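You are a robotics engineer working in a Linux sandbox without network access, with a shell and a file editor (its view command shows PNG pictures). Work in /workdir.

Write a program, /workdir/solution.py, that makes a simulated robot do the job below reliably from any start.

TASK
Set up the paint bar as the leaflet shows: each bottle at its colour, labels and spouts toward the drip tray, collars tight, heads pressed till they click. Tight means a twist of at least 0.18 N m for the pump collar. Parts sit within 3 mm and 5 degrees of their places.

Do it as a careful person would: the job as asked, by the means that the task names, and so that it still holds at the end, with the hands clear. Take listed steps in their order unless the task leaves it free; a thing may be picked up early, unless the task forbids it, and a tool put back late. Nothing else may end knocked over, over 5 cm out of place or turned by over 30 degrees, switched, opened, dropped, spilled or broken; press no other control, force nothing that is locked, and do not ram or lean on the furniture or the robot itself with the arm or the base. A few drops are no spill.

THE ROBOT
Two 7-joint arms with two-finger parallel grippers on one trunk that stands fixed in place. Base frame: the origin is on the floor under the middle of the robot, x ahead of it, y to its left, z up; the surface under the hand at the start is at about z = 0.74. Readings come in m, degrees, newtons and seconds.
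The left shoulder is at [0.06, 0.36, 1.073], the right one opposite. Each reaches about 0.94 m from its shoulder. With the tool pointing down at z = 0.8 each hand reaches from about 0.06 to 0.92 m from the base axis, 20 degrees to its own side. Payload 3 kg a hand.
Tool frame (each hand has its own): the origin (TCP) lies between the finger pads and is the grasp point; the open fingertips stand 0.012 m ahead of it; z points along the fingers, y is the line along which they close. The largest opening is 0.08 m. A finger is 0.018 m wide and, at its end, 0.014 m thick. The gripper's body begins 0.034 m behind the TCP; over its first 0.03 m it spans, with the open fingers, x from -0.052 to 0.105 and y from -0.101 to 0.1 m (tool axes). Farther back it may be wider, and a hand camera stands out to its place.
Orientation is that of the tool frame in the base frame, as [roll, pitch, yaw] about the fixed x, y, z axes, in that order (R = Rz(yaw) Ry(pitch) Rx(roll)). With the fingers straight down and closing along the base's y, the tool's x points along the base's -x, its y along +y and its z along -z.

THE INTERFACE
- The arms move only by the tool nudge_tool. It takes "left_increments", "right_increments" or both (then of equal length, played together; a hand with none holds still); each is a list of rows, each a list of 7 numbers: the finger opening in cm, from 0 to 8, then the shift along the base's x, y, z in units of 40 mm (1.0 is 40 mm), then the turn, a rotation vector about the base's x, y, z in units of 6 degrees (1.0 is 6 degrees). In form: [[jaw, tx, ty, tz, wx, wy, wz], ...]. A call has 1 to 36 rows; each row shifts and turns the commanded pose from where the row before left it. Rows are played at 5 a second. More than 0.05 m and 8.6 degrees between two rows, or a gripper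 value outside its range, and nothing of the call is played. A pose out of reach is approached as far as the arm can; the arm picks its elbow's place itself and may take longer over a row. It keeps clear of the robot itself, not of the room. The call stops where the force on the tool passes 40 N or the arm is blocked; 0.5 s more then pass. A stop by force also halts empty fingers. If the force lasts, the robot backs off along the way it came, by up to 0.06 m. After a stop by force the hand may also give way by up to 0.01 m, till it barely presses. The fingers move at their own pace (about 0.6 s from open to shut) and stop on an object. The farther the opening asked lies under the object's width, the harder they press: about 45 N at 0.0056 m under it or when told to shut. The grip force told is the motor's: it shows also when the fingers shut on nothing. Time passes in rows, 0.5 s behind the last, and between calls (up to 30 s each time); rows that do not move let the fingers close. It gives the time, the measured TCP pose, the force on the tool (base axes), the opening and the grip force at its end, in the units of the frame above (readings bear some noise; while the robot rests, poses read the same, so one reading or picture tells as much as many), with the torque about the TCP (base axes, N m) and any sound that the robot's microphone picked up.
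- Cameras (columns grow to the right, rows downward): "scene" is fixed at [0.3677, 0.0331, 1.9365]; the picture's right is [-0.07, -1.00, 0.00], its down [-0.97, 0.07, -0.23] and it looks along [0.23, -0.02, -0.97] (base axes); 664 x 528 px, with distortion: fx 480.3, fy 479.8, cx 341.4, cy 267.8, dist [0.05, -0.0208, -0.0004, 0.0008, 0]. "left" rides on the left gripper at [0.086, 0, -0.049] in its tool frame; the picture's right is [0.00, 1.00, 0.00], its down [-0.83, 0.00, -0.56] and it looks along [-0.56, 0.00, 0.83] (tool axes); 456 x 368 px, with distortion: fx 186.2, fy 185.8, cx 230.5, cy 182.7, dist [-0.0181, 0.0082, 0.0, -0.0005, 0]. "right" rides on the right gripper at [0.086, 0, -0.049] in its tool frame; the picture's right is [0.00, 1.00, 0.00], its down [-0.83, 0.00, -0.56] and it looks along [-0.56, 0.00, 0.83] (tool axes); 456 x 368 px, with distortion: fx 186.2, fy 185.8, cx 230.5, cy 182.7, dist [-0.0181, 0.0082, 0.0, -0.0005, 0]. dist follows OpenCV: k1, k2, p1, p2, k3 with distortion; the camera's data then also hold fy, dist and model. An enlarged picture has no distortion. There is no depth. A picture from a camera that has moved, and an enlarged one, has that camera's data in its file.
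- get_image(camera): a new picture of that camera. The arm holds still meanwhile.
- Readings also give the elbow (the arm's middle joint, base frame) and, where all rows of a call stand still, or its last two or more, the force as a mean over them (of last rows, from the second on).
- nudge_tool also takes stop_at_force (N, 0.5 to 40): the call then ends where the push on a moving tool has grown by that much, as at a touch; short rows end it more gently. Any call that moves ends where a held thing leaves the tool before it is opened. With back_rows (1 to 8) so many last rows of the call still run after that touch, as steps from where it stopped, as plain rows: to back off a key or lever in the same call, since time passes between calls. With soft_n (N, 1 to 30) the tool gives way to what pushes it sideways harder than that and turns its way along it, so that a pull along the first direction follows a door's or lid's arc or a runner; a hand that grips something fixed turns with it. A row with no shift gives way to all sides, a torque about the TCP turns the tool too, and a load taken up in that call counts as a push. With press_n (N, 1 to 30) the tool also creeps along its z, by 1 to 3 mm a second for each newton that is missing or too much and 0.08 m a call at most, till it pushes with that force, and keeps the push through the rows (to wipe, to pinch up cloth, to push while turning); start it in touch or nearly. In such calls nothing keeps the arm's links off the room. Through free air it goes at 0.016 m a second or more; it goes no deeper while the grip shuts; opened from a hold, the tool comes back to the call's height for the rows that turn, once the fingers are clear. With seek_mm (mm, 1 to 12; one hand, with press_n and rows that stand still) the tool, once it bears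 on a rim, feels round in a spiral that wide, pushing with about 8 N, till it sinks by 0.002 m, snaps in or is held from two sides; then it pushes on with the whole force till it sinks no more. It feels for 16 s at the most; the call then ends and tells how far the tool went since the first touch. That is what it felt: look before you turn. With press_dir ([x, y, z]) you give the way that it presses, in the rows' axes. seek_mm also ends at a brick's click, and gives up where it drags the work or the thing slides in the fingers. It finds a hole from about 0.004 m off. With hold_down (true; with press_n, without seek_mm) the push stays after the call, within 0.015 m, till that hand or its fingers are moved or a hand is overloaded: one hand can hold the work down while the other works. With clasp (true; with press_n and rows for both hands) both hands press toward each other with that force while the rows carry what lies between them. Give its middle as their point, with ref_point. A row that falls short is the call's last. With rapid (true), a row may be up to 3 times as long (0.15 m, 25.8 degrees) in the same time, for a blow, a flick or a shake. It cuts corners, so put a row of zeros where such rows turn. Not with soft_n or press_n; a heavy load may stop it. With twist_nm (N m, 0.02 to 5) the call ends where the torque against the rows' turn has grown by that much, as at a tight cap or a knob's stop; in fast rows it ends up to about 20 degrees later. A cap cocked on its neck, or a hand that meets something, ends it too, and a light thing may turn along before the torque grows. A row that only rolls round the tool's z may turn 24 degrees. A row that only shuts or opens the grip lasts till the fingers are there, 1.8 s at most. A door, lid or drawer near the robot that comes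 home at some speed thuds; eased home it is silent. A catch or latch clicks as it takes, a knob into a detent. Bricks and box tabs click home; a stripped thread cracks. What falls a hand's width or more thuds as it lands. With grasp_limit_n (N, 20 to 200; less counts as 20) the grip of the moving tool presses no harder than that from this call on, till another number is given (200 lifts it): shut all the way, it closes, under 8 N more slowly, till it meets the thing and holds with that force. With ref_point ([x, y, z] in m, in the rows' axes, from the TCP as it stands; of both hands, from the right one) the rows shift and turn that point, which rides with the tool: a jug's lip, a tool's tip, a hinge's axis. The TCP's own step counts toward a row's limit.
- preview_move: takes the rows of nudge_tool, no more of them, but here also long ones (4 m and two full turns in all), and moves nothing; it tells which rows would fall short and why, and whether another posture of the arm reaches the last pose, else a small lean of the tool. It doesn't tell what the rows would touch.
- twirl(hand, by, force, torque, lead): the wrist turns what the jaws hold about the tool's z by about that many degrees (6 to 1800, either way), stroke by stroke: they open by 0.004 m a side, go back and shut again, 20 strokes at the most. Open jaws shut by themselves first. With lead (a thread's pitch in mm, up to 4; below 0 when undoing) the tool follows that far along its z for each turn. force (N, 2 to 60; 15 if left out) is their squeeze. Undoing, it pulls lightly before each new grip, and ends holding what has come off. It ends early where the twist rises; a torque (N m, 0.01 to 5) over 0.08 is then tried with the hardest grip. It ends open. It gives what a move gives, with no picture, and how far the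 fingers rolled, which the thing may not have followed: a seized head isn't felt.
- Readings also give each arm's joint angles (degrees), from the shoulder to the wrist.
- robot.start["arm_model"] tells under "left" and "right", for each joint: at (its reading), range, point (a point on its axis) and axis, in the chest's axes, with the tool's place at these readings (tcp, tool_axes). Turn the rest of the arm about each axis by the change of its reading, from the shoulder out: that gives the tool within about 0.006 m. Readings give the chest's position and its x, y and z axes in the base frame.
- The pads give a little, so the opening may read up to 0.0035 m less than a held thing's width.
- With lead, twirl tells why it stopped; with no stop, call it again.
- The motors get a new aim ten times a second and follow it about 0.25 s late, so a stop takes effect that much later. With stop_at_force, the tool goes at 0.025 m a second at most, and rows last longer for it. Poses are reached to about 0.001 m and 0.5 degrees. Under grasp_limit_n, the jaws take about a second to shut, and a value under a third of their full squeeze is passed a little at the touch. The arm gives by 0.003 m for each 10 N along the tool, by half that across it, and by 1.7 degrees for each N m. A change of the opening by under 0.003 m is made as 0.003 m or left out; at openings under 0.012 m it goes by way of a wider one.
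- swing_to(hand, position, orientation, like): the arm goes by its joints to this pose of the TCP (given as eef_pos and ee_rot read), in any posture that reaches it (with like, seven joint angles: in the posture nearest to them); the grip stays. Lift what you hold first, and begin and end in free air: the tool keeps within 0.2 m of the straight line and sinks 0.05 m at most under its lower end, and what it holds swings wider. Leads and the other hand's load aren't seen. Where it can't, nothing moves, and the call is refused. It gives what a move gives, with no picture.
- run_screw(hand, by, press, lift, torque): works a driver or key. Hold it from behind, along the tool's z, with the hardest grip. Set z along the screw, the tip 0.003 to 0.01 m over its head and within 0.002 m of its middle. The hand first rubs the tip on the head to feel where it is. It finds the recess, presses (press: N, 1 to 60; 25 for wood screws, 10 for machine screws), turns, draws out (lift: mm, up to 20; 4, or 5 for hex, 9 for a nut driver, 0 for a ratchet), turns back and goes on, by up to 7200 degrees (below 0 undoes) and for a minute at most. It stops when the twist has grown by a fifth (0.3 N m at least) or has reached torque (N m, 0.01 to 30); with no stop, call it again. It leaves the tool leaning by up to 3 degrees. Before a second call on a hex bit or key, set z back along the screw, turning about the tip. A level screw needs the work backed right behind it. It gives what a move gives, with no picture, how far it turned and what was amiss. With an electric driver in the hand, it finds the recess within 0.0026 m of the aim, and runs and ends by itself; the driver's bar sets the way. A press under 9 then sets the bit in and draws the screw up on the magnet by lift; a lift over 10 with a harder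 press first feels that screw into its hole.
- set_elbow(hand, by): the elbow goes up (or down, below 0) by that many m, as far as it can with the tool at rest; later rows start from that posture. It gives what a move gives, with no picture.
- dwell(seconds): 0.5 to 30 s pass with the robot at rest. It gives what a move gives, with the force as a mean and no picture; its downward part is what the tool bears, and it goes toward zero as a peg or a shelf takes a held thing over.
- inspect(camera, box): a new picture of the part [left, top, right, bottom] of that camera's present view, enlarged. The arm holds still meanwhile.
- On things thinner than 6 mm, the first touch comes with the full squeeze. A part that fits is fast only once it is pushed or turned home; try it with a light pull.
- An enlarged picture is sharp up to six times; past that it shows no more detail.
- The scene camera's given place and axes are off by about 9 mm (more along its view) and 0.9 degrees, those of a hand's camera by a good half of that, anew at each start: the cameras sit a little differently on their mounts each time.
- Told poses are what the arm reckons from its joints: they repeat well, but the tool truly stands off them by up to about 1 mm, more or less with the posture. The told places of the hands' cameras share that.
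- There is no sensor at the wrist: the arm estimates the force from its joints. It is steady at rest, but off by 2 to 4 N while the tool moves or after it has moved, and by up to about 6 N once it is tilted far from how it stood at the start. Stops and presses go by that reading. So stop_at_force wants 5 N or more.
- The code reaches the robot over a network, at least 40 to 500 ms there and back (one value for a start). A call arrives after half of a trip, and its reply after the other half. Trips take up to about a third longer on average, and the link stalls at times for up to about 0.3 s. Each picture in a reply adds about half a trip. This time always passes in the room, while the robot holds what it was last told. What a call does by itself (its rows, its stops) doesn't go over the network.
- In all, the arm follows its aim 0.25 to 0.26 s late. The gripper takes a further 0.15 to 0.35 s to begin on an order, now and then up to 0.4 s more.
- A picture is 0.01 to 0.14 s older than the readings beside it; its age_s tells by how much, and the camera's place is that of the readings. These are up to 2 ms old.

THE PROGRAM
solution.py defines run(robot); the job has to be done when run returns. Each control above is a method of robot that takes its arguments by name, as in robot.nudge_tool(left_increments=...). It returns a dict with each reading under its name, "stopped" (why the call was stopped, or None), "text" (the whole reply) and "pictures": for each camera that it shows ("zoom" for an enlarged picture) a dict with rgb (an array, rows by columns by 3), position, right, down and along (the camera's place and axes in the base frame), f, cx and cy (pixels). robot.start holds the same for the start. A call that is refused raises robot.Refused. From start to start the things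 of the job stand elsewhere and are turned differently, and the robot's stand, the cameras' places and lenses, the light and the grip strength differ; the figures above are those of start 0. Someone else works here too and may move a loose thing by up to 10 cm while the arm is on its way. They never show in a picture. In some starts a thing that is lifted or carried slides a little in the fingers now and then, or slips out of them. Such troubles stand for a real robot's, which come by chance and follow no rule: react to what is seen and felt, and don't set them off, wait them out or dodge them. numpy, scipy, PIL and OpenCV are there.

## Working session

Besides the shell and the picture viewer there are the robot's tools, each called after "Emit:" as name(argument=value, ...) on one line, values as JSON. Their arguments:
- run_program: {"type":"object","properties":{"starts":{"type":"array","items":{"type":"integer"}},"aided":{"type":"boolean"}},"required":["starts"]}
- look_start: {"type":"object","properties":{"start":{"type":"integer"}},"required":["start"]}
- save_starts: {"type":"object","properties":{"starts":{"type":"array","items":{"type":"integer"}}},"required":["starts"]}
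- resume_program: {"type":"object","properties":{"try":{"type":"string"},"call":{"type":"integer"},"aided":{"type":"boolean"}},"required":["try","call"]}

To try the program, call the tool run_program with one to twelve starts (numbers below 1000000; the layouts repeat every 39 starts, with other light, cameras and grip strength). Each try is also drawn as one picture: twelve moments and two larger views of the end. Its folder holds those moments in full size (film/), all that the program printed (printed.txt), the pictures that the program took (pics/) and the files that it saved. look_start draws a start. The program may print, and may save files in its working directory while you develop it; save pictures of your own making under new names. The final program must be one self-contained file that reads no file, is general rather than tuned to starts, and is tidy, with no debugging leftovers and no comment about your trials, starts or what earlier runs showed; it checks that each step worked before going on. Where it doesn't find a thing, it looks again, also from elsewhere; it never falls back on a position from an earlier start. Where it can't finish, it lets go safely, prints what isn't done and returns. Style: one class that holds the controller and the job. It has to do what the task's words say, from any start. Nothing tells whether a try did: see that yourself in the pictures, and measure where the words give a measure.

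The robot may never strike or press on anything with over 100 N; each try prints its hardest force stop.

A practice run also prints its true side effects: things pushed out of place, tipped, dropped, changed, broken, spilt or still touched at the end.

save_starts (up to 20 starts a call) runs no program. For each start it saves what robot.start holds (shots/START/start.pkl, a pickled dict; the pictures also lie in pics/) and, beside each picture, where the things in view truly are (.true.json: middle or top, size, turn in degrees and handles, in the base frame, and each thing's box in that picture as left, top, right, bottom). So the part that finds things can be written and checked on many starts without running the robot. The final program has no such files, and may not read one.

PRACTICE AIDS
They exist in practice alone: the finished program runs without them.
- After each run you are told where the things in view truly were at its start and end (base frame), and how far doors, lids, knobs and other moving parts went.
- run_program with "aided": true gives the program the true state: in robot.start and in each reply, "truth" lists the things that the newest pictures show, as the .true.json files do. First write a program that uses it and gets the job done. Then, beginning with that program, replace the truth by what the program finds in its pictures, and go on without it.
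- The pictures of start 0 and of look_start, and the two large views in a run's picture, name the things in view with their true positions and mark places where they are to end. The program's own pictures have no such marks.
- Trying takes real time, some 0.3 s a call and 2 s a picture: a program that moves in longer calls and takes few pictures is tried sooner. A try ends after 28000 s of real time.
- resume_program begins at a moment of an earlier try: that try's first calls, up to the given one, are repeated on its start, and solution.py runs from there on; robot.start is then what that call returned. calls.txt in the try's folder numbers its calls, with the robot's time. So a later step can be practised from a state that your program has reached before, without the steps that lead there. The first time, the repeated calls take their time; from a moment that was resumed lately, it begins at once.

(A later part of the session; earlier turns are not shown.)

View /tmp/m.png

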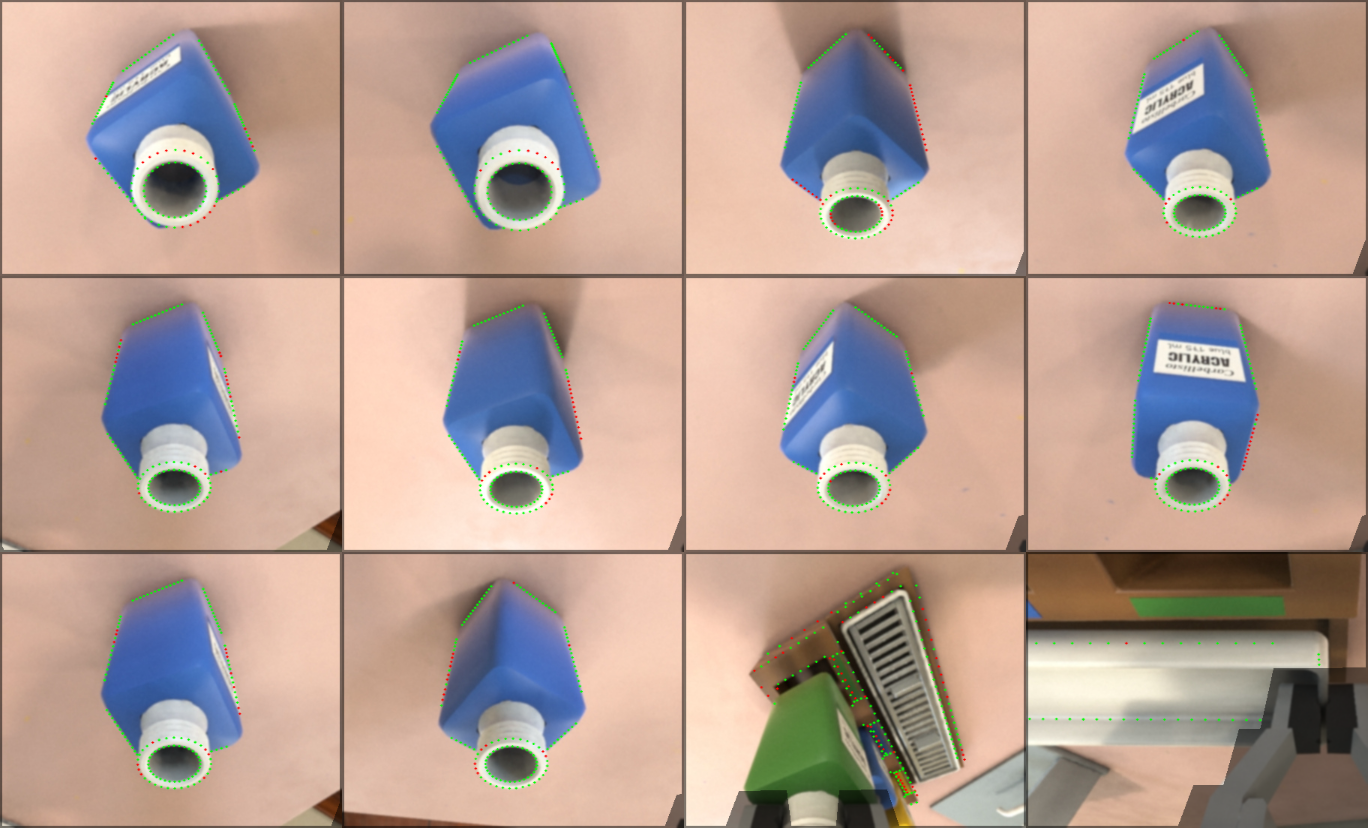

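```bash
cd /workdir && ls dev runs | head -100
```

```text
dev:
base.py
build.sh
draw.py
exp_survey.py
lg.sh
m1.png
m2.png
m_bottle.py
m_parts.py
m_stand.py
m_stand2.py
meas.py
mont.py
p1_vision.py
p2_job.py
p3_dev.py
rl.py
s.png
sheet.py
stand.pkl
stats.py
sum.py
t_find.py
t_fit.py
truth.py

runs:
001_start0
003_start0
004_start0
005_start0
006_start0
007_start0
008_start0
009_start0
010_start0
012_start79
012_start80
012_start82
012_start84
012_start86
012_start88
012_start91
012_start93
012_start96
012_start97
013_start14
014_start14
015_start14
016_start0
016_start1
016_start14
016_start2
017_start2
018_start0
018_start1
018_start14
018_start2
018_start3
018_start4
```

```bash
cd /workdir && cat dev/p1_vision.py
```

```text
"""Sets up the paint bar: stand, drip tray, grate, bottles, barrels, collars and pump heads.

Lengths are in mm and angles in degrees; poses are 4 x 4 matrices.  A part's own frame has its
origin in the middle of its foot (a barrel's: under its flange); fronts, labels and spouts
face its -y.
"""
import functools
import itertools
from types import SimpleNamespace

import cv2
import numpy as np
from scipy.spatial.transform import Rotation

X, Y, UP = np.eye(3)
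TABLE = 740.0
PAINTS = ("yellow", "blue", "green")
POCKETS = (-74.0, 0.0, 74.0)
POCKET_Y, RECESS_Y = 34.2, -35.7
RACK_PLACES = (-70.0, 0.0, 70.0)


# ---------------------------------------------------------------------------- geometry

def shift(x=0.0, y=0.0, z=0.0):
    pose = np.eye(4)
    pose[:3, 3] = x, y, z
    return pose


def turn(x=0.0, y=0.0, z=0.0):
    """The pose of a rotation vector."""
    pose = np.eye(4)
    pose[:3, :3] = Rotation.from_rotvec([x, y, z], degrees=True).as_matrix()
    return pose


def inverse(pose):
    return np.linalg.inv(pose)


def carry(pose, points):
    return np.asarray(points, float) @ pose[:3, :3].T + pose[:3, 3]


def rotvec(pose):
    return Rotation.from_matrix(pose[:3, :3]).as_rotvec(degrees=True)


def nudged(pose, step):
    """The pose shifted by step[:3] and turned about its own origin by step[3:]."""
    result = turn(*step[3:]) @ pose
    result[:3, 3] = pose[:3, 3] + step[:3]
    return result


def difference(pose, origin):
    """The step that nudges origin into pose."""
    return np.r_[pose[:3, 3] - origin[:3, 3], rotvec(pose @ inverse(origin))]


def wrap(angle):
    return (angle + 180.0) % 360.0 - 180.0


def yaw_of(pose):
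    return np.degrees(np.arctan2(pose[1, 0], pose[0, 0]))


def tilt_of(pose):
    return np.degrees(np.arccos(np.clip(pose[2, 2], -1.0, 1.0)))


def unit(vectors):
    return vectors / np.maximum(np.linalg.norm(vectors, axis=-1, keepdims=True), 1e-9)


def box(x0, x1, y0, y1, z0, z1):
    return False, np.array([x0, y0, z0], float), np.array([x1, y1, z1], float)


def drum(radius, z0, z1):
    return True, np.array([-radius, -radius, z0], float), np.array([radius, radius, z1], float)


def corners(solid):
    return np.array(list(itertools.product(*zip(solid[1], solid[2]))))


def hidden(points, eye, solids, skin=0.3):
    """Which points the solids hide from the eye."""
    ray = eye - points
    ray = np.where(np.abs(ray) < 1e-9, 1e-9, ray)
    result = np.zeros(len(points), bool)
    for is_round, low, high in solids:
        first, second = (low + skin - points) / ray, (high - skin - points) / ray
        enter, leave = np.minimum(first, second).max(1), np.maximum(first, second).min(1)
        if is_round:
            a, b = (ray[:, :2] ** 2).sum(1), (points * ray)[:, :2].sum(1)
            root = b * b - a * ((points[:, :2] ** 2).sum(1) - (high[0] - skin) ** 2)
            half = np.sqrt(np.maximum(root, 0.0))
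            enter, leave = np.maximum(enter, (-b - half) / a), np.minimum(leave, (half - b) / a)
        result |= (leave > np.maximum(enter, 0.0)) & (enter < 1.0)
    return result


# ---------------------------------------------------------------------------- the parts' shapes

SOLIDS = {
    "stand": [box(-118, 118, -70, 70, 0, 10), box(-118, 118, -70, -63, 0, 16),
              box(-118, -109, -70, 0, 0, 16), box(109, 118, -70, 0, 0, 16),
              box(-118, 118, -8.5, 9, 0, 16), box(-118, 118, -1.5, 9, 0, 42),
              box(-118, 118, 59.3, 70, 0, 42)]
             + [box(x0, x1, -1.5, 70, 0, 42) for x0, x1 in ((-118, -99), (-49, -25), (25, 49), (99, 118))],
    "tray": [box(-107, 107, -25, 25, 0, 3), box(-106, 106, -26, -23, 1, 16), box(-106, 106, 23, 26, 1, 16),
             box(-108, -105, -24, 24, 1, 16), box(105, 108, -24, 24, 1, 16)],
    "grate": [box(-103, 103, -21, 21, 0, 9), box(-38.8, -35.2, -12, 12, 0, 25), box(35.2, 38.8, -12, 12, 0, 25)],
    "bottle": [box(-24, 24, -17.5, 17.5, 3, 82), box(-17.5, 17.5, -24, 24, 3, 82), box(-21.5, 21.5, -21.5, 21.5, 0, 86),
               drum(17, 80, 90), drum(13.1, 80, 111.3)],
    "barrel": [drum(3, -85, 0), drum(8.5, -35, 0), drum(12.5, 0, 2), drum(7, 0, 20), drum(4, 0, 38), drum(3, 0, 40)],
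    "collar": [drum(17.3, 0, 15), drum(16, 0, 17)],
    "head": [drum(7.4, 0, 15), drum(13.5, 15, 27), box(-3, 3, -62, 0, 17, 23)],
    "board": [box(-115, 115, -117.5, 117.5, 0, 6), box(-115, 115, 72.5, 112.5, 66, 96),
              box(-115, -105, 72.5, 112.5, 0, 96), box(105, 115, 72.5, 112.5, 0, 96)],
    "leaflet": [box(-210, 210, 0.51 * z - 97, 0.51 * z - 94, z, z + 3) for z in range(0, 270, 12)],
}


def line(start, end, count):
    """Samples of a straight edge: points and directions."""
    start, end = np.array(start, float), np.array(end, float)
    along = np.linspace(0.06, 0.94, count)[:, None]
    return start + (end - start) * along, np.tile(unit(end - start), (count, 1))


def rectangle(x0, x1, y0, y1, z, counts, cut=0.0):
    return ([line((x0 + cut, y, z), (x1 - cut, y, z), counts[0]) for y in (y0, y1)]
            + [line((x, y0 + cut, z), (x, y1 - cut, z), counts[1]) for x in (x0, x1)])


def ring(radius, z, count=40):
    angle = np.arange(count) * 2 * np.pi / count
    cos, sin = np.cos(angle), np.sin(angle)
    return [(np.c_[radius * cos, radius * sin, z + 0 * cos], np.c_[-sin, cos, 0 * cos])]


def flanks(start, end, radius, eye, count, facing=()):
    """The outlines of a round rod as seen from the eye; of a rounded edge, the one between its faces."""
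    start, end = np.array(start, float), np.array(end, float)
    axis = unit(end - start)
    out = eye - start - axis * ((eye - start) @ axis)
    lean = radius / max(np.linalg.norm(out), 1e-6)
    if lean > 0.8:
        return []
    sides = [lean * unit(out) + side * np.sqrt(1 - lean ** 2) * np.cross(axis, unit(out)) for side in (-1, 1)]
    return [line(start + radius * side, end + radius * side, count) for side in sides
            if all(side @ face >= 0 for face in facing)]


def outline(kind, eye):
    """The edges of a part that a camera at eye may see, as points and directions."""
    def upright(radius, z0, z1, count):
        return flanks(z0 * UP, z1 * UP, radius, eye, count)

    if kind == "stand":
        edges = rectangle(-117.8, 117.8, -1.5, 69.8, 41.7, (24, 10)) + rectangle(-118, 118, -70, 70, 0, (16, 10))
        edges += [line((-x, y, 15.9), (x, y, 15.9), 24) for x, y in ((117.8, -69.8), (109.2, -62.9))]
        edges += [line((x, -63, 15.9), (x, -8, 15.9), 8) for x in (-117.8, -109.2, 109.2, 117.8)]
        for x in POCKETS:
            edges += rectangle(x - 25, x + 25, POCKET_Y - 25, POCKET_Y + 25, 41.7, (7, 7))
            edges += rectangle(x - 22.2, x + 22.2, -1.4, 7, 41.7, (7, 3))[1:]
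    elif kind == "tray":
        edges = []
        for out, along, reach, half, count in ((X, Y, 108, 20, 14), (Y, X, 26, 102, 30)):
            for side in (out, -out):
                facing = (eye - 16 * UP) @ side > reach
                for inset, z in ((3, 16), (0.5, 0.9)) if facing else ((0.2, 15.8),):
                    middle = (reach - inset) * side + z * UP
                    edges.append(line(middle - half * along, middle + half * along, count))
    elif kind == "grate":
        edges = rectangle(-103, 103, -21, 21, 9, (30, 14))
        edges += [line((x, -12, 25), (x, 12, 25), 5) for x in (-38.8, -35.2, 35.2, 38.8)]
    elif kind == "bottle":
        edges = ring(13.1, 111.3, 32) + ring(9.3, 111.3, 32)
        for out, along in ((X, Y), (Y, -X), (-X, -Y), (-Y, X)):
            corner = 17.5 * (out + along)
            edges += flanks(corner + 8 * UP, corner + 78 * UP, 6.5, eye, 16, (out, along))
            for radius, z, face in ((7.8, 82.5, UP), (2.5, 2.5, -UP)):
                middle = (24 - radius) * out + z * UP
                edges += flanks(middle - 17 * along, middle + 17 * along, radius, eye, 14, (out, face))
    elif kind == "barrel":
        edges = ring(12.5, 2) + ring(3, 40, 16) + upright(7, 4, 19, 8) + upright(4, 23, 37, 10)
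        edges += upright(8.5, -28, -2, 6) + upright(3, -84, -48, 8)
    elif kind == "collar":
        points, directions = ring(16.1, 17)[0]
        far = points[:, :2] @ unit(eye[:2]) < -6
        edges = [(points[far], directions[far])] + ring(7.6, 17, 24) + ring(17.1, 0.3) + upright(17.3, 1, 14, 8)
    elif kind == "head":
        edges = ring(13.5, 26.5) + ring(13.5, 15) + upright(13.5, 16, 26, 4)
        edges += flanks((0, -16, 21), (0, -56, 19), 4, eye, 20)
    elif kind == "board":
        edges = rectangle(-115, 115, -117.5, 117.5, 6, (24, 24)) + rectangle(-115, 115, 72.5, 112.5, 96, (24, 8))
    else:
        edges = [line((-210, y, z), (210, y, z), 30) for y, z in ((-97, 0), (38, 265))]
        edges += [line((x, -97, 0), (x, 38, 265), 24) for x in (-210, 210)]
    return np.vstack([edge[0] for edge in edges]), np.vstack([edge[1] for edge in edges])


# ---------------------------------------------------------------------------- the parts' colours

# Mean and spread of log brightness, log red/green and log blue/green, relative to the table top.
COLOURS = {
    "table": ((0.0, 0.0, 0.0), (0.30, 0.04, 0.04)),
    "wood": ((-0.6, 0.10, -0.25), (0.22, 0.05, 0.07)),
    "hollow": ((-1.3, 0.10, -0.22), (0.30, 0.06, 0.08)),
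    "white": ((0.17, -0.17, 0.035), (0.15, 0.03, 0.03)),
    "steel": ((-0.33, -0.14, 0.02), (0.20, 0.035, 0.03)),
    "slate": ((-0.08, -0.235, 0.08), (0.20, 0.025, 0.025)),
    "black": ((-1.1, -0.14, 0.05), (0.35, 0.07, 0.05)),
    "yellow": ((-0.3, 0.02, -1.15), (0.35, 0.10, 0.38)),
    "blue": ((-0.5, -0.52, 0.53), (0.30, 0.13, 0.17)),
    "green": ((-0.65, -0.55, -0.44), (0.30, 0.14, 0.16)),
}


def patch(x0, x1, y0, y1):
    return np.array(list(itertools.product(np.arange(x0, x1 + 1, 4.0), np.arange(y0, y1 + 1, 4.0))))


def border(x, y):
    return np.vstack([edge[0][:, :2] for edge in rectangle(-x, x, -y, y, 0, (int(x / 2), int(y / 2)))])


def circles(*radii):
    return np.vstack([ring(radius, 0, 16)[0][0][:, :2] for radius in radii])


def colour_pattern(kind, paint=None):
    """What a part looks like from above: weight, colours, height and points of each feature."""
    timber, pale = ("wood", "hollow"), ("white", "steel")
    if kind == "stand":
        pockets = np.vstack([patch(x - 16, x + 16, 18, 50) for x in POCKETS])
        strips = np.vstack([patch(x - 18, x + 18, 0, 4) for x in POCKETS])
        return [(0.3, ("wood",), 14, patch(-112, 112, -66, -22)), (0.3, timber, 42, patch(-112, 112, 14, 66)),
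                (0.25, ("hollow",), 36, pockets), (0.15, PAINTS, 42, strips), (-0.6, timber, 20, border(130, 82))]
    if kind == "tray":
        return [(0.6, ("white",), 10, patch(-100, 100, -20, 20)), (0.4, pale, 10, patch(-100, 100, -20, 20)),
                (-1.0, pale + ("slate",), 10, border(118, 36))]
    if kind == "grate":
        return [(0.5, ("steel", "black"), 9, patch(-96, 96, -12, 12)),
                (0.5, pale + ("black",), 9, patch(-96, 96, -16, 16)),
                (-1.0, pale + ("slate", "black"), 9, border(113, 31))]
    if kind == "bottle":
        return ([(0.3, (paint,), z, circles(8, 17)) for z in (20, 50, 80)]
                + [(0.2, pale + ("black",), 110, circles(10)), (-0.3, (paint,), 50, circles(46))])
    if kind == "collar":
        return [(1.0, ("black",), 13, circles(5, 11)), (-0.5, ("black",), 10, circles(28)),
                (0.5, ("table", "slate"), 10, circles(30)), (-0.5, tuple(COLOURS), 10, circles(30))]
    if kind == "board":
        heads = np.vstack([patch(x - 6, x + 6, 6, 18) for x in RACK_PLACES])
        grey = ("slate", "steel")
        return [(0.6, ("slate",), 6, patch(-104, 104, -110, -46)), (0.3, grey, 96, patch(-108, 108, 78, 106)),
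                (0.1, ("white",), 46, heads), (-0.6, ("slate",), 6, border(127, 130))]
    heights = (10, 70, 130, 190)
    return ([(0.25, pale, z, patch(-200, 200, 0.51 * z - 97, 0.51 * z - 96)) for z in heights]
            + [(-0.4, pale, 20, np.vstack([patch(x, x + 40, -90, -84) for x in (-260, 220)])),
               (-0.4, pale, 0, patch(-200, 200, -112, -111))])


# ---------------------------------------------------------------------------- pictures

def gripper_solids(opening):
    """The gripper in the tool's frame."""
    solids = [box(-26, 26, -102, 102, -100, -34), box(70, 108, -17, 17, -82, -43), box(20, 75, -12, 12, -95, -60),
              box(-52, -25, -18, 18, -90, -50), drum(50, -160, -100), drum(80, -300, -160)]
    for thick, z0, z1 in ((14, -9, 12), (20, -22, -9), (27, -34, -22)):
        solids += [box(-10.5, 10.5, opening / 2, opening / 2 + thick, z0, z1),
                   box(-10.5, 10.5, -opening / 2 - thick, -opening / 2, z0, z1)]
    return solids


def project(shot, points):
    """Pixels of points given in the camera's frame."""
    return shot.centre + shot.f * points[..., :2] / np.maximum(points[..., 2:], 1.0)


def sample(image, pixels):
    pixels = np.clip(pixels, -9, 9999).astype(np.float32)
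    return cv2.remap(image, pixels[..., 0], pixels[..., 1], cv2.INTER_LINEAR)


def make_shot(picture, hand, tool, opening, mount, slack):
    """A picture without distortion, in log colours, with the pixels that the gripper leaves free."""
    rgb, f = picture["rgb"], picture["f"]
    free = np.full(rgb.shape[:2], 255, np.uint8)
    if "dist" in picture:
        told = np.array([[f, 0, picture["cx"] - 0.5], [0, picture["fy"], picture["cy"] - 0.5], [0, 0, 1]])
        wanted = np.array([told[0], [0, f, told[1, 2]], told[2]])
        rgb, free = (cv2.undistort(image, told, np.array(picture["dist"]), None, wanted) for image in (rgb, free))
    shot = SimpleNamespace(hand=hand, tool=tool, f=f, centre=np.array([picture["cx"], picture["cy"]]) - 0.5,
                           image=cv2.GaussianBlur(rgb.astype(np.float32), (0, 0), 1.0))
    solids = gripper_solids(opening)
    for _, low, high in [box(-26, 26, -102, 102, -50, -34)] + solids[6:]:
        points = carry(inverse(mount), corners((False, low - slack, high + slack)))
        cv2.fillConvexPoly(free, cv2.convexHull(project(shot, points).astype(np.int32)), 0)
    shot.free = cv2.erode((free > 250).astype(np.float32), np.ones((7, 7)), borderValue=0)
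    return shot


def colour_shares(shot, camera):
    """For each colour, how likely each pixel shows it.  The table top sets the white balance."""
    image = np.log(shot.image + 12.0)
    features = np.dstack([image.mean(2), image[..., 0] - image[..., 1], image[..., 2] - image[..., 1]])
    ground = np.stack(np.meshgrid(np.arange(300, 900, 8.0), np.arange(-520, 520, 8.0), TABLE), -1)[:, :, 0]
    pixels = project(shot, carry(inverse(camera), ground))
    seen = sample(features, pixels)[sample(shot.free, pixels) > 0.99]
    pink = seen[(np.abs(seen[:, 1] - 0.24) < 0.14) & (np.abs(seen[:, 2] + 0.11) < 0.11)]
    features -= np.median(pink, axis=0) if len(pink) > 50 else (4.9, 0.2, -0.11)
    odds = {name: np.exp(-0.5 * (((features - np.float32(mean)) / np.float32(spread)) ** 2).sum(2))
            / np.float32(np.prod(spread) ** 0.5) for name, (mean, spread) in COLOURS.items()}
    total = sum(odds.values()) + 0.02
    return {name: value / total for name, value in odds.items()}


def find_pattern(pattern, shots, cameras, area, yaws, cell=4.0):
    """How well the pattern matches at each place of the area, at its best yaw there."""
    reach = int(max(np.linalg.norm(feature[3], axis=1).max() for feature in pattern) / cell) + 2
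    xs, ys = (np.arange(low - reach * cell, high + reach * cell, cell) for low, high in area)
    grid = np.stack(np.meshgrid(xs, ys, 0.0, indexing="ij"), -1)[:, :, 0]
    layers = []
    for _, colours, z, _ in pattern:
        total, weights = 0.0, 0.05
        for shot, camera in zip(shots, cameras):
            points = grid + (0, 0, TABLE + z)
            steep = (camera[2, 3] - TABLE) / np.linalg.norm(points - camera[:3, 3], axis=2)
            pixels = project(shot, carry(inverse(camera), points))
            weight = sample(shot.free, pixels) * steep ** 4
            total = total + weight * sample(sum(shot.shares[name] for name in colours), pixels)
            weights = weights + weight
        layers.append((total / weights).astype(np.float32))
    best, best_yaw = np.full(grid.shape[:2], -9.0), np.zeros(grid.shape[:2])
    for yaw in yaws:
        score = 0.0
        for (weight, _, _, points), layer in zip(pattern, layers):
            cells = np.rint(points @ turn(z=yaw)[:2, :2].T / cell).astype(int) + reach
            kernel = np.zeros((2 * reach + 1,) * 2, np.float32)
            np.add.at(kernel, tuple(cells.T), weight / len(cells))
            score = score + cv2.filter2D(layer, -1, kernel)
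        best_yaw[score > best] = yaw
        best = np.maximum(best, score)
    inner = np.s_[reach:-reach, reach:-reach]
    return best[inner], grid[inner][..., :2], best_yaw[inner]


def edge_samples(kind, pose, shot, camera, blockers):
    """The part's visible edges in a picture, and how they move there with the part and the camera."""
    eye, axes = camera[:3, 3], camera[:3, :3]
    points, directions = outline(kind, carry(inverse(pose), eye))
    points, directions = carry(pose, points), directions @ pose[:3, :3].T
    local = carry(inverse(camera), points)
    pixels = project(shot, local)
    seen = sample(shot.free, pixels[None])[0] > 0.99
    for place, solids in [(pose, SOLIDS[kind])] + blockers:
        back = inverse(place)
        seen[seen] = ~hidden(carry(back, points[seen]), carry(back, eye), solids)
    points, directions, local, pixels = points[seen], directions[seen], local[seen], pixels[seen]
    flow = np.zeros((len(points), 2, 3))
    flow[:, 0, 0] = flow[:, 1, 1] = 1.0
    flow[:, :, 2] = -local[:, :2] / local[:, 2:]
    flow = flow * (shot.f / local[:, 2, None, None]) @ axes.T
    tangents = unit(np.einsum("nij,nj->ni", flow, directions))
    normals = np.c_[tangents[:, 1], -tangents[:, 0]]
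    pull = np.einsum("ni,nij->nj", normals, flow)
    return SimpleNamespace(pixels=pixels, tangents=tangents, normals=normals, flow=flow, scale=shot.f / local[:, 2],
                           by_part=np.c_[pull, np.radians(np.cross(points - pose[:3, 3], pull))],
                           by_camera=-np.c_[pull @ axes, np.radians(np.cross(local, pull @ axes))])


def ridge_maps(shot, spread):
    """Edge strength from 0 to 1 for eight directions, widened by spread pixels."""
    across, down = np.gradient(shot.image, axis=(1, 0))
    xx, xy, yy = ((a * b).sum(2) for a, b in ((across, across), (across, down), (down, down)))
    power = xx + yy + 1e-6
    size = 2 * int(spread) + 1
    maps = []
    for angle in np.arange(8) * np.pi / 8:
        cos, sin = float(np.cos(angle)), float(np.sin(angle))
        strength = ((xx * cos * cos + 2 * xy * cos * sin + yy * sin * sin) / power) ** 4 * power / (power + 30)
        widened = cv2.dilate(strength, cv2.getStructuringElement(cv2.MORPH_ELLIPSE, (size, size)))
        maps.append(cv2.blur(widened, (size, size)) * shot.free)
    return np.array(maps)


def search_edges(kind, poses, views, radius, plane=(X, Y)):
    """Of the poses, each shifted in the plane by up to radius, the one whose outline meets most edges."""
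    steps = np.linspace(-radius, radius, 21)
    offsets = np.array(list(itertools.product(steps, steps))) @ plane
    maps = [ridge_maps(shot, 1 + 0.04 * radius * shot.f / np.linalg.norm(camera[:3, 3] - poses[0][:3, 3]))
            for shot, camera, _ in views]
    best = (-1.0, poses[0])
    for pose in poses:
        total, count = np.zeros(len(offsets)), 20
        for view, ridges in zip(views, maps):
            edges = edge_samples(kind, pose, *view)
            pixels = np.rint(edges.pixels[:, :, None] + edges.flow @ offsets.T).astype(int)
            direction = np.rint(np.arctan2(edges.normals[:, 1], edges.normals[:, 0]) * 8 / np.pi).astype(int) % 8
            total += ridges[direction[:, None], pixels[:, 1].clip(0, ridges.shape[1] - 1),
                            pixels[:, 0].clip(0, ridges.shape[2] - 1)].sum(0)
            count += len(pixels)
        if total.max() / count > best[0]:
            best = total.max() / count, shift(*offsets[total.argmax()]) @ pose
    return best[1]


def nearest_edges(shot, edges, window):
    """The distance along each normal to the likeliest edge within the window, and whether there is one."""
    steps = np.arange(-np.ceil(window) - 1, np.ceil(window) + 1.1, 0.5)
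    across = edges.pixels[:, None] + steps[None, :, None] * edges.normals[:, None]
    profile = sum(sample(shot.image, across + k * edges.tangents[:, None]) for k in (-1.5, 0, 1.5)) / 3
    slope = np.linalg.norm(profile[:, 2:] - profile[:, :-2], axis=2)
    before, middle, after = slope[:, :-2], slope[:, 1:-1], slope[:, 2:]
    steps = steps[2:-2]
    merit = (np.minimum(middle, 20) * np.exp(-0.5 * (steps / (0.6 * window)) ** 2)
             * ((middle >= after) & (middle > before) & (middle > 3)))
    index = np.arange(len(merit)), merit.argmax(1)
    bend = np.minimum(before[index] - 2 * middle[index] + after[index], -1e-6)
    return steps[index[1]] + 0.25 * (before[index] - after[index]) / bend, merit[index] > 0


def fit_edges(kind, pose, views, spread, windows=(5, 4, 3, 2, 2), mount_spread=None, frame=None):
    """Moves the part, and optionally the camera on its mount, until its outline lies on the edges.

    spread tells how far the pose may be off along and about the frame's axes.
    Returns the pose, the mount's correction and the share of the outline that met an edge.
    """
    change = np.eye(12)
    if frame is not None:
        change[:3, :3] = change[3:6, 3:6] = frame[:3, :3].T
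        change[:3, 3:6] = frame[:3, :3].T @ np.radians(np.cross(np.eye(3), frame[:3, 3] - pose[:3, 3]).T)
    firmness = change.T @ np.diag(np.r_[spread, mount_spread or [1e-4] * 6] ** -2.0) @ change
    prior, mount, share = pose, np.eye(4), 0.0
    for window in windows:
        rows, gaps, found, tolerance = [], [], [], []
        for shot, camera, blockers in views:
            edges = edge_samples(kind, pose, shot, camera @ mount, blockers)
            if len(edges.pixels):
                gap, good = nearest_edges(shot, edges, window)
                rows.append(np.c_[edges.by_part, edges.by_camera])
                gaps.append(gap)
                found.append(good)
                tolerance.append(np.maximum(1.2, 0.4 * edges.scale))
        if sum(map(len, gaps)) < 20:
            return prior, np.eye(4), 0.0
        rows, gaps, found, tolerance = map(np.concatenate, (rows, gaps, found, tolerance))
        gone, step = np.r_[difference(pose, prior), difference(mount, np.eye(4))], np.zeros(12)
        for _ in range(5):
            weight = 0.3 * found / (1 + ((gaps - rows @ step) / (0.25 * window)) ** 2)
            step = np.linalg.solve(rows.T @ (weight[:, None] * rows) + firmness,
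                                   rows.T @ (weight * gaps) - firmness @ gone)
        pose, mount = nudged(pose, step[:6]), mount @ nudged(np.eye(4), step[6:])
        share = np.mean(found & (np.abs(gaps - rows @ step) < tolerance))
    return pose, mount, share
```

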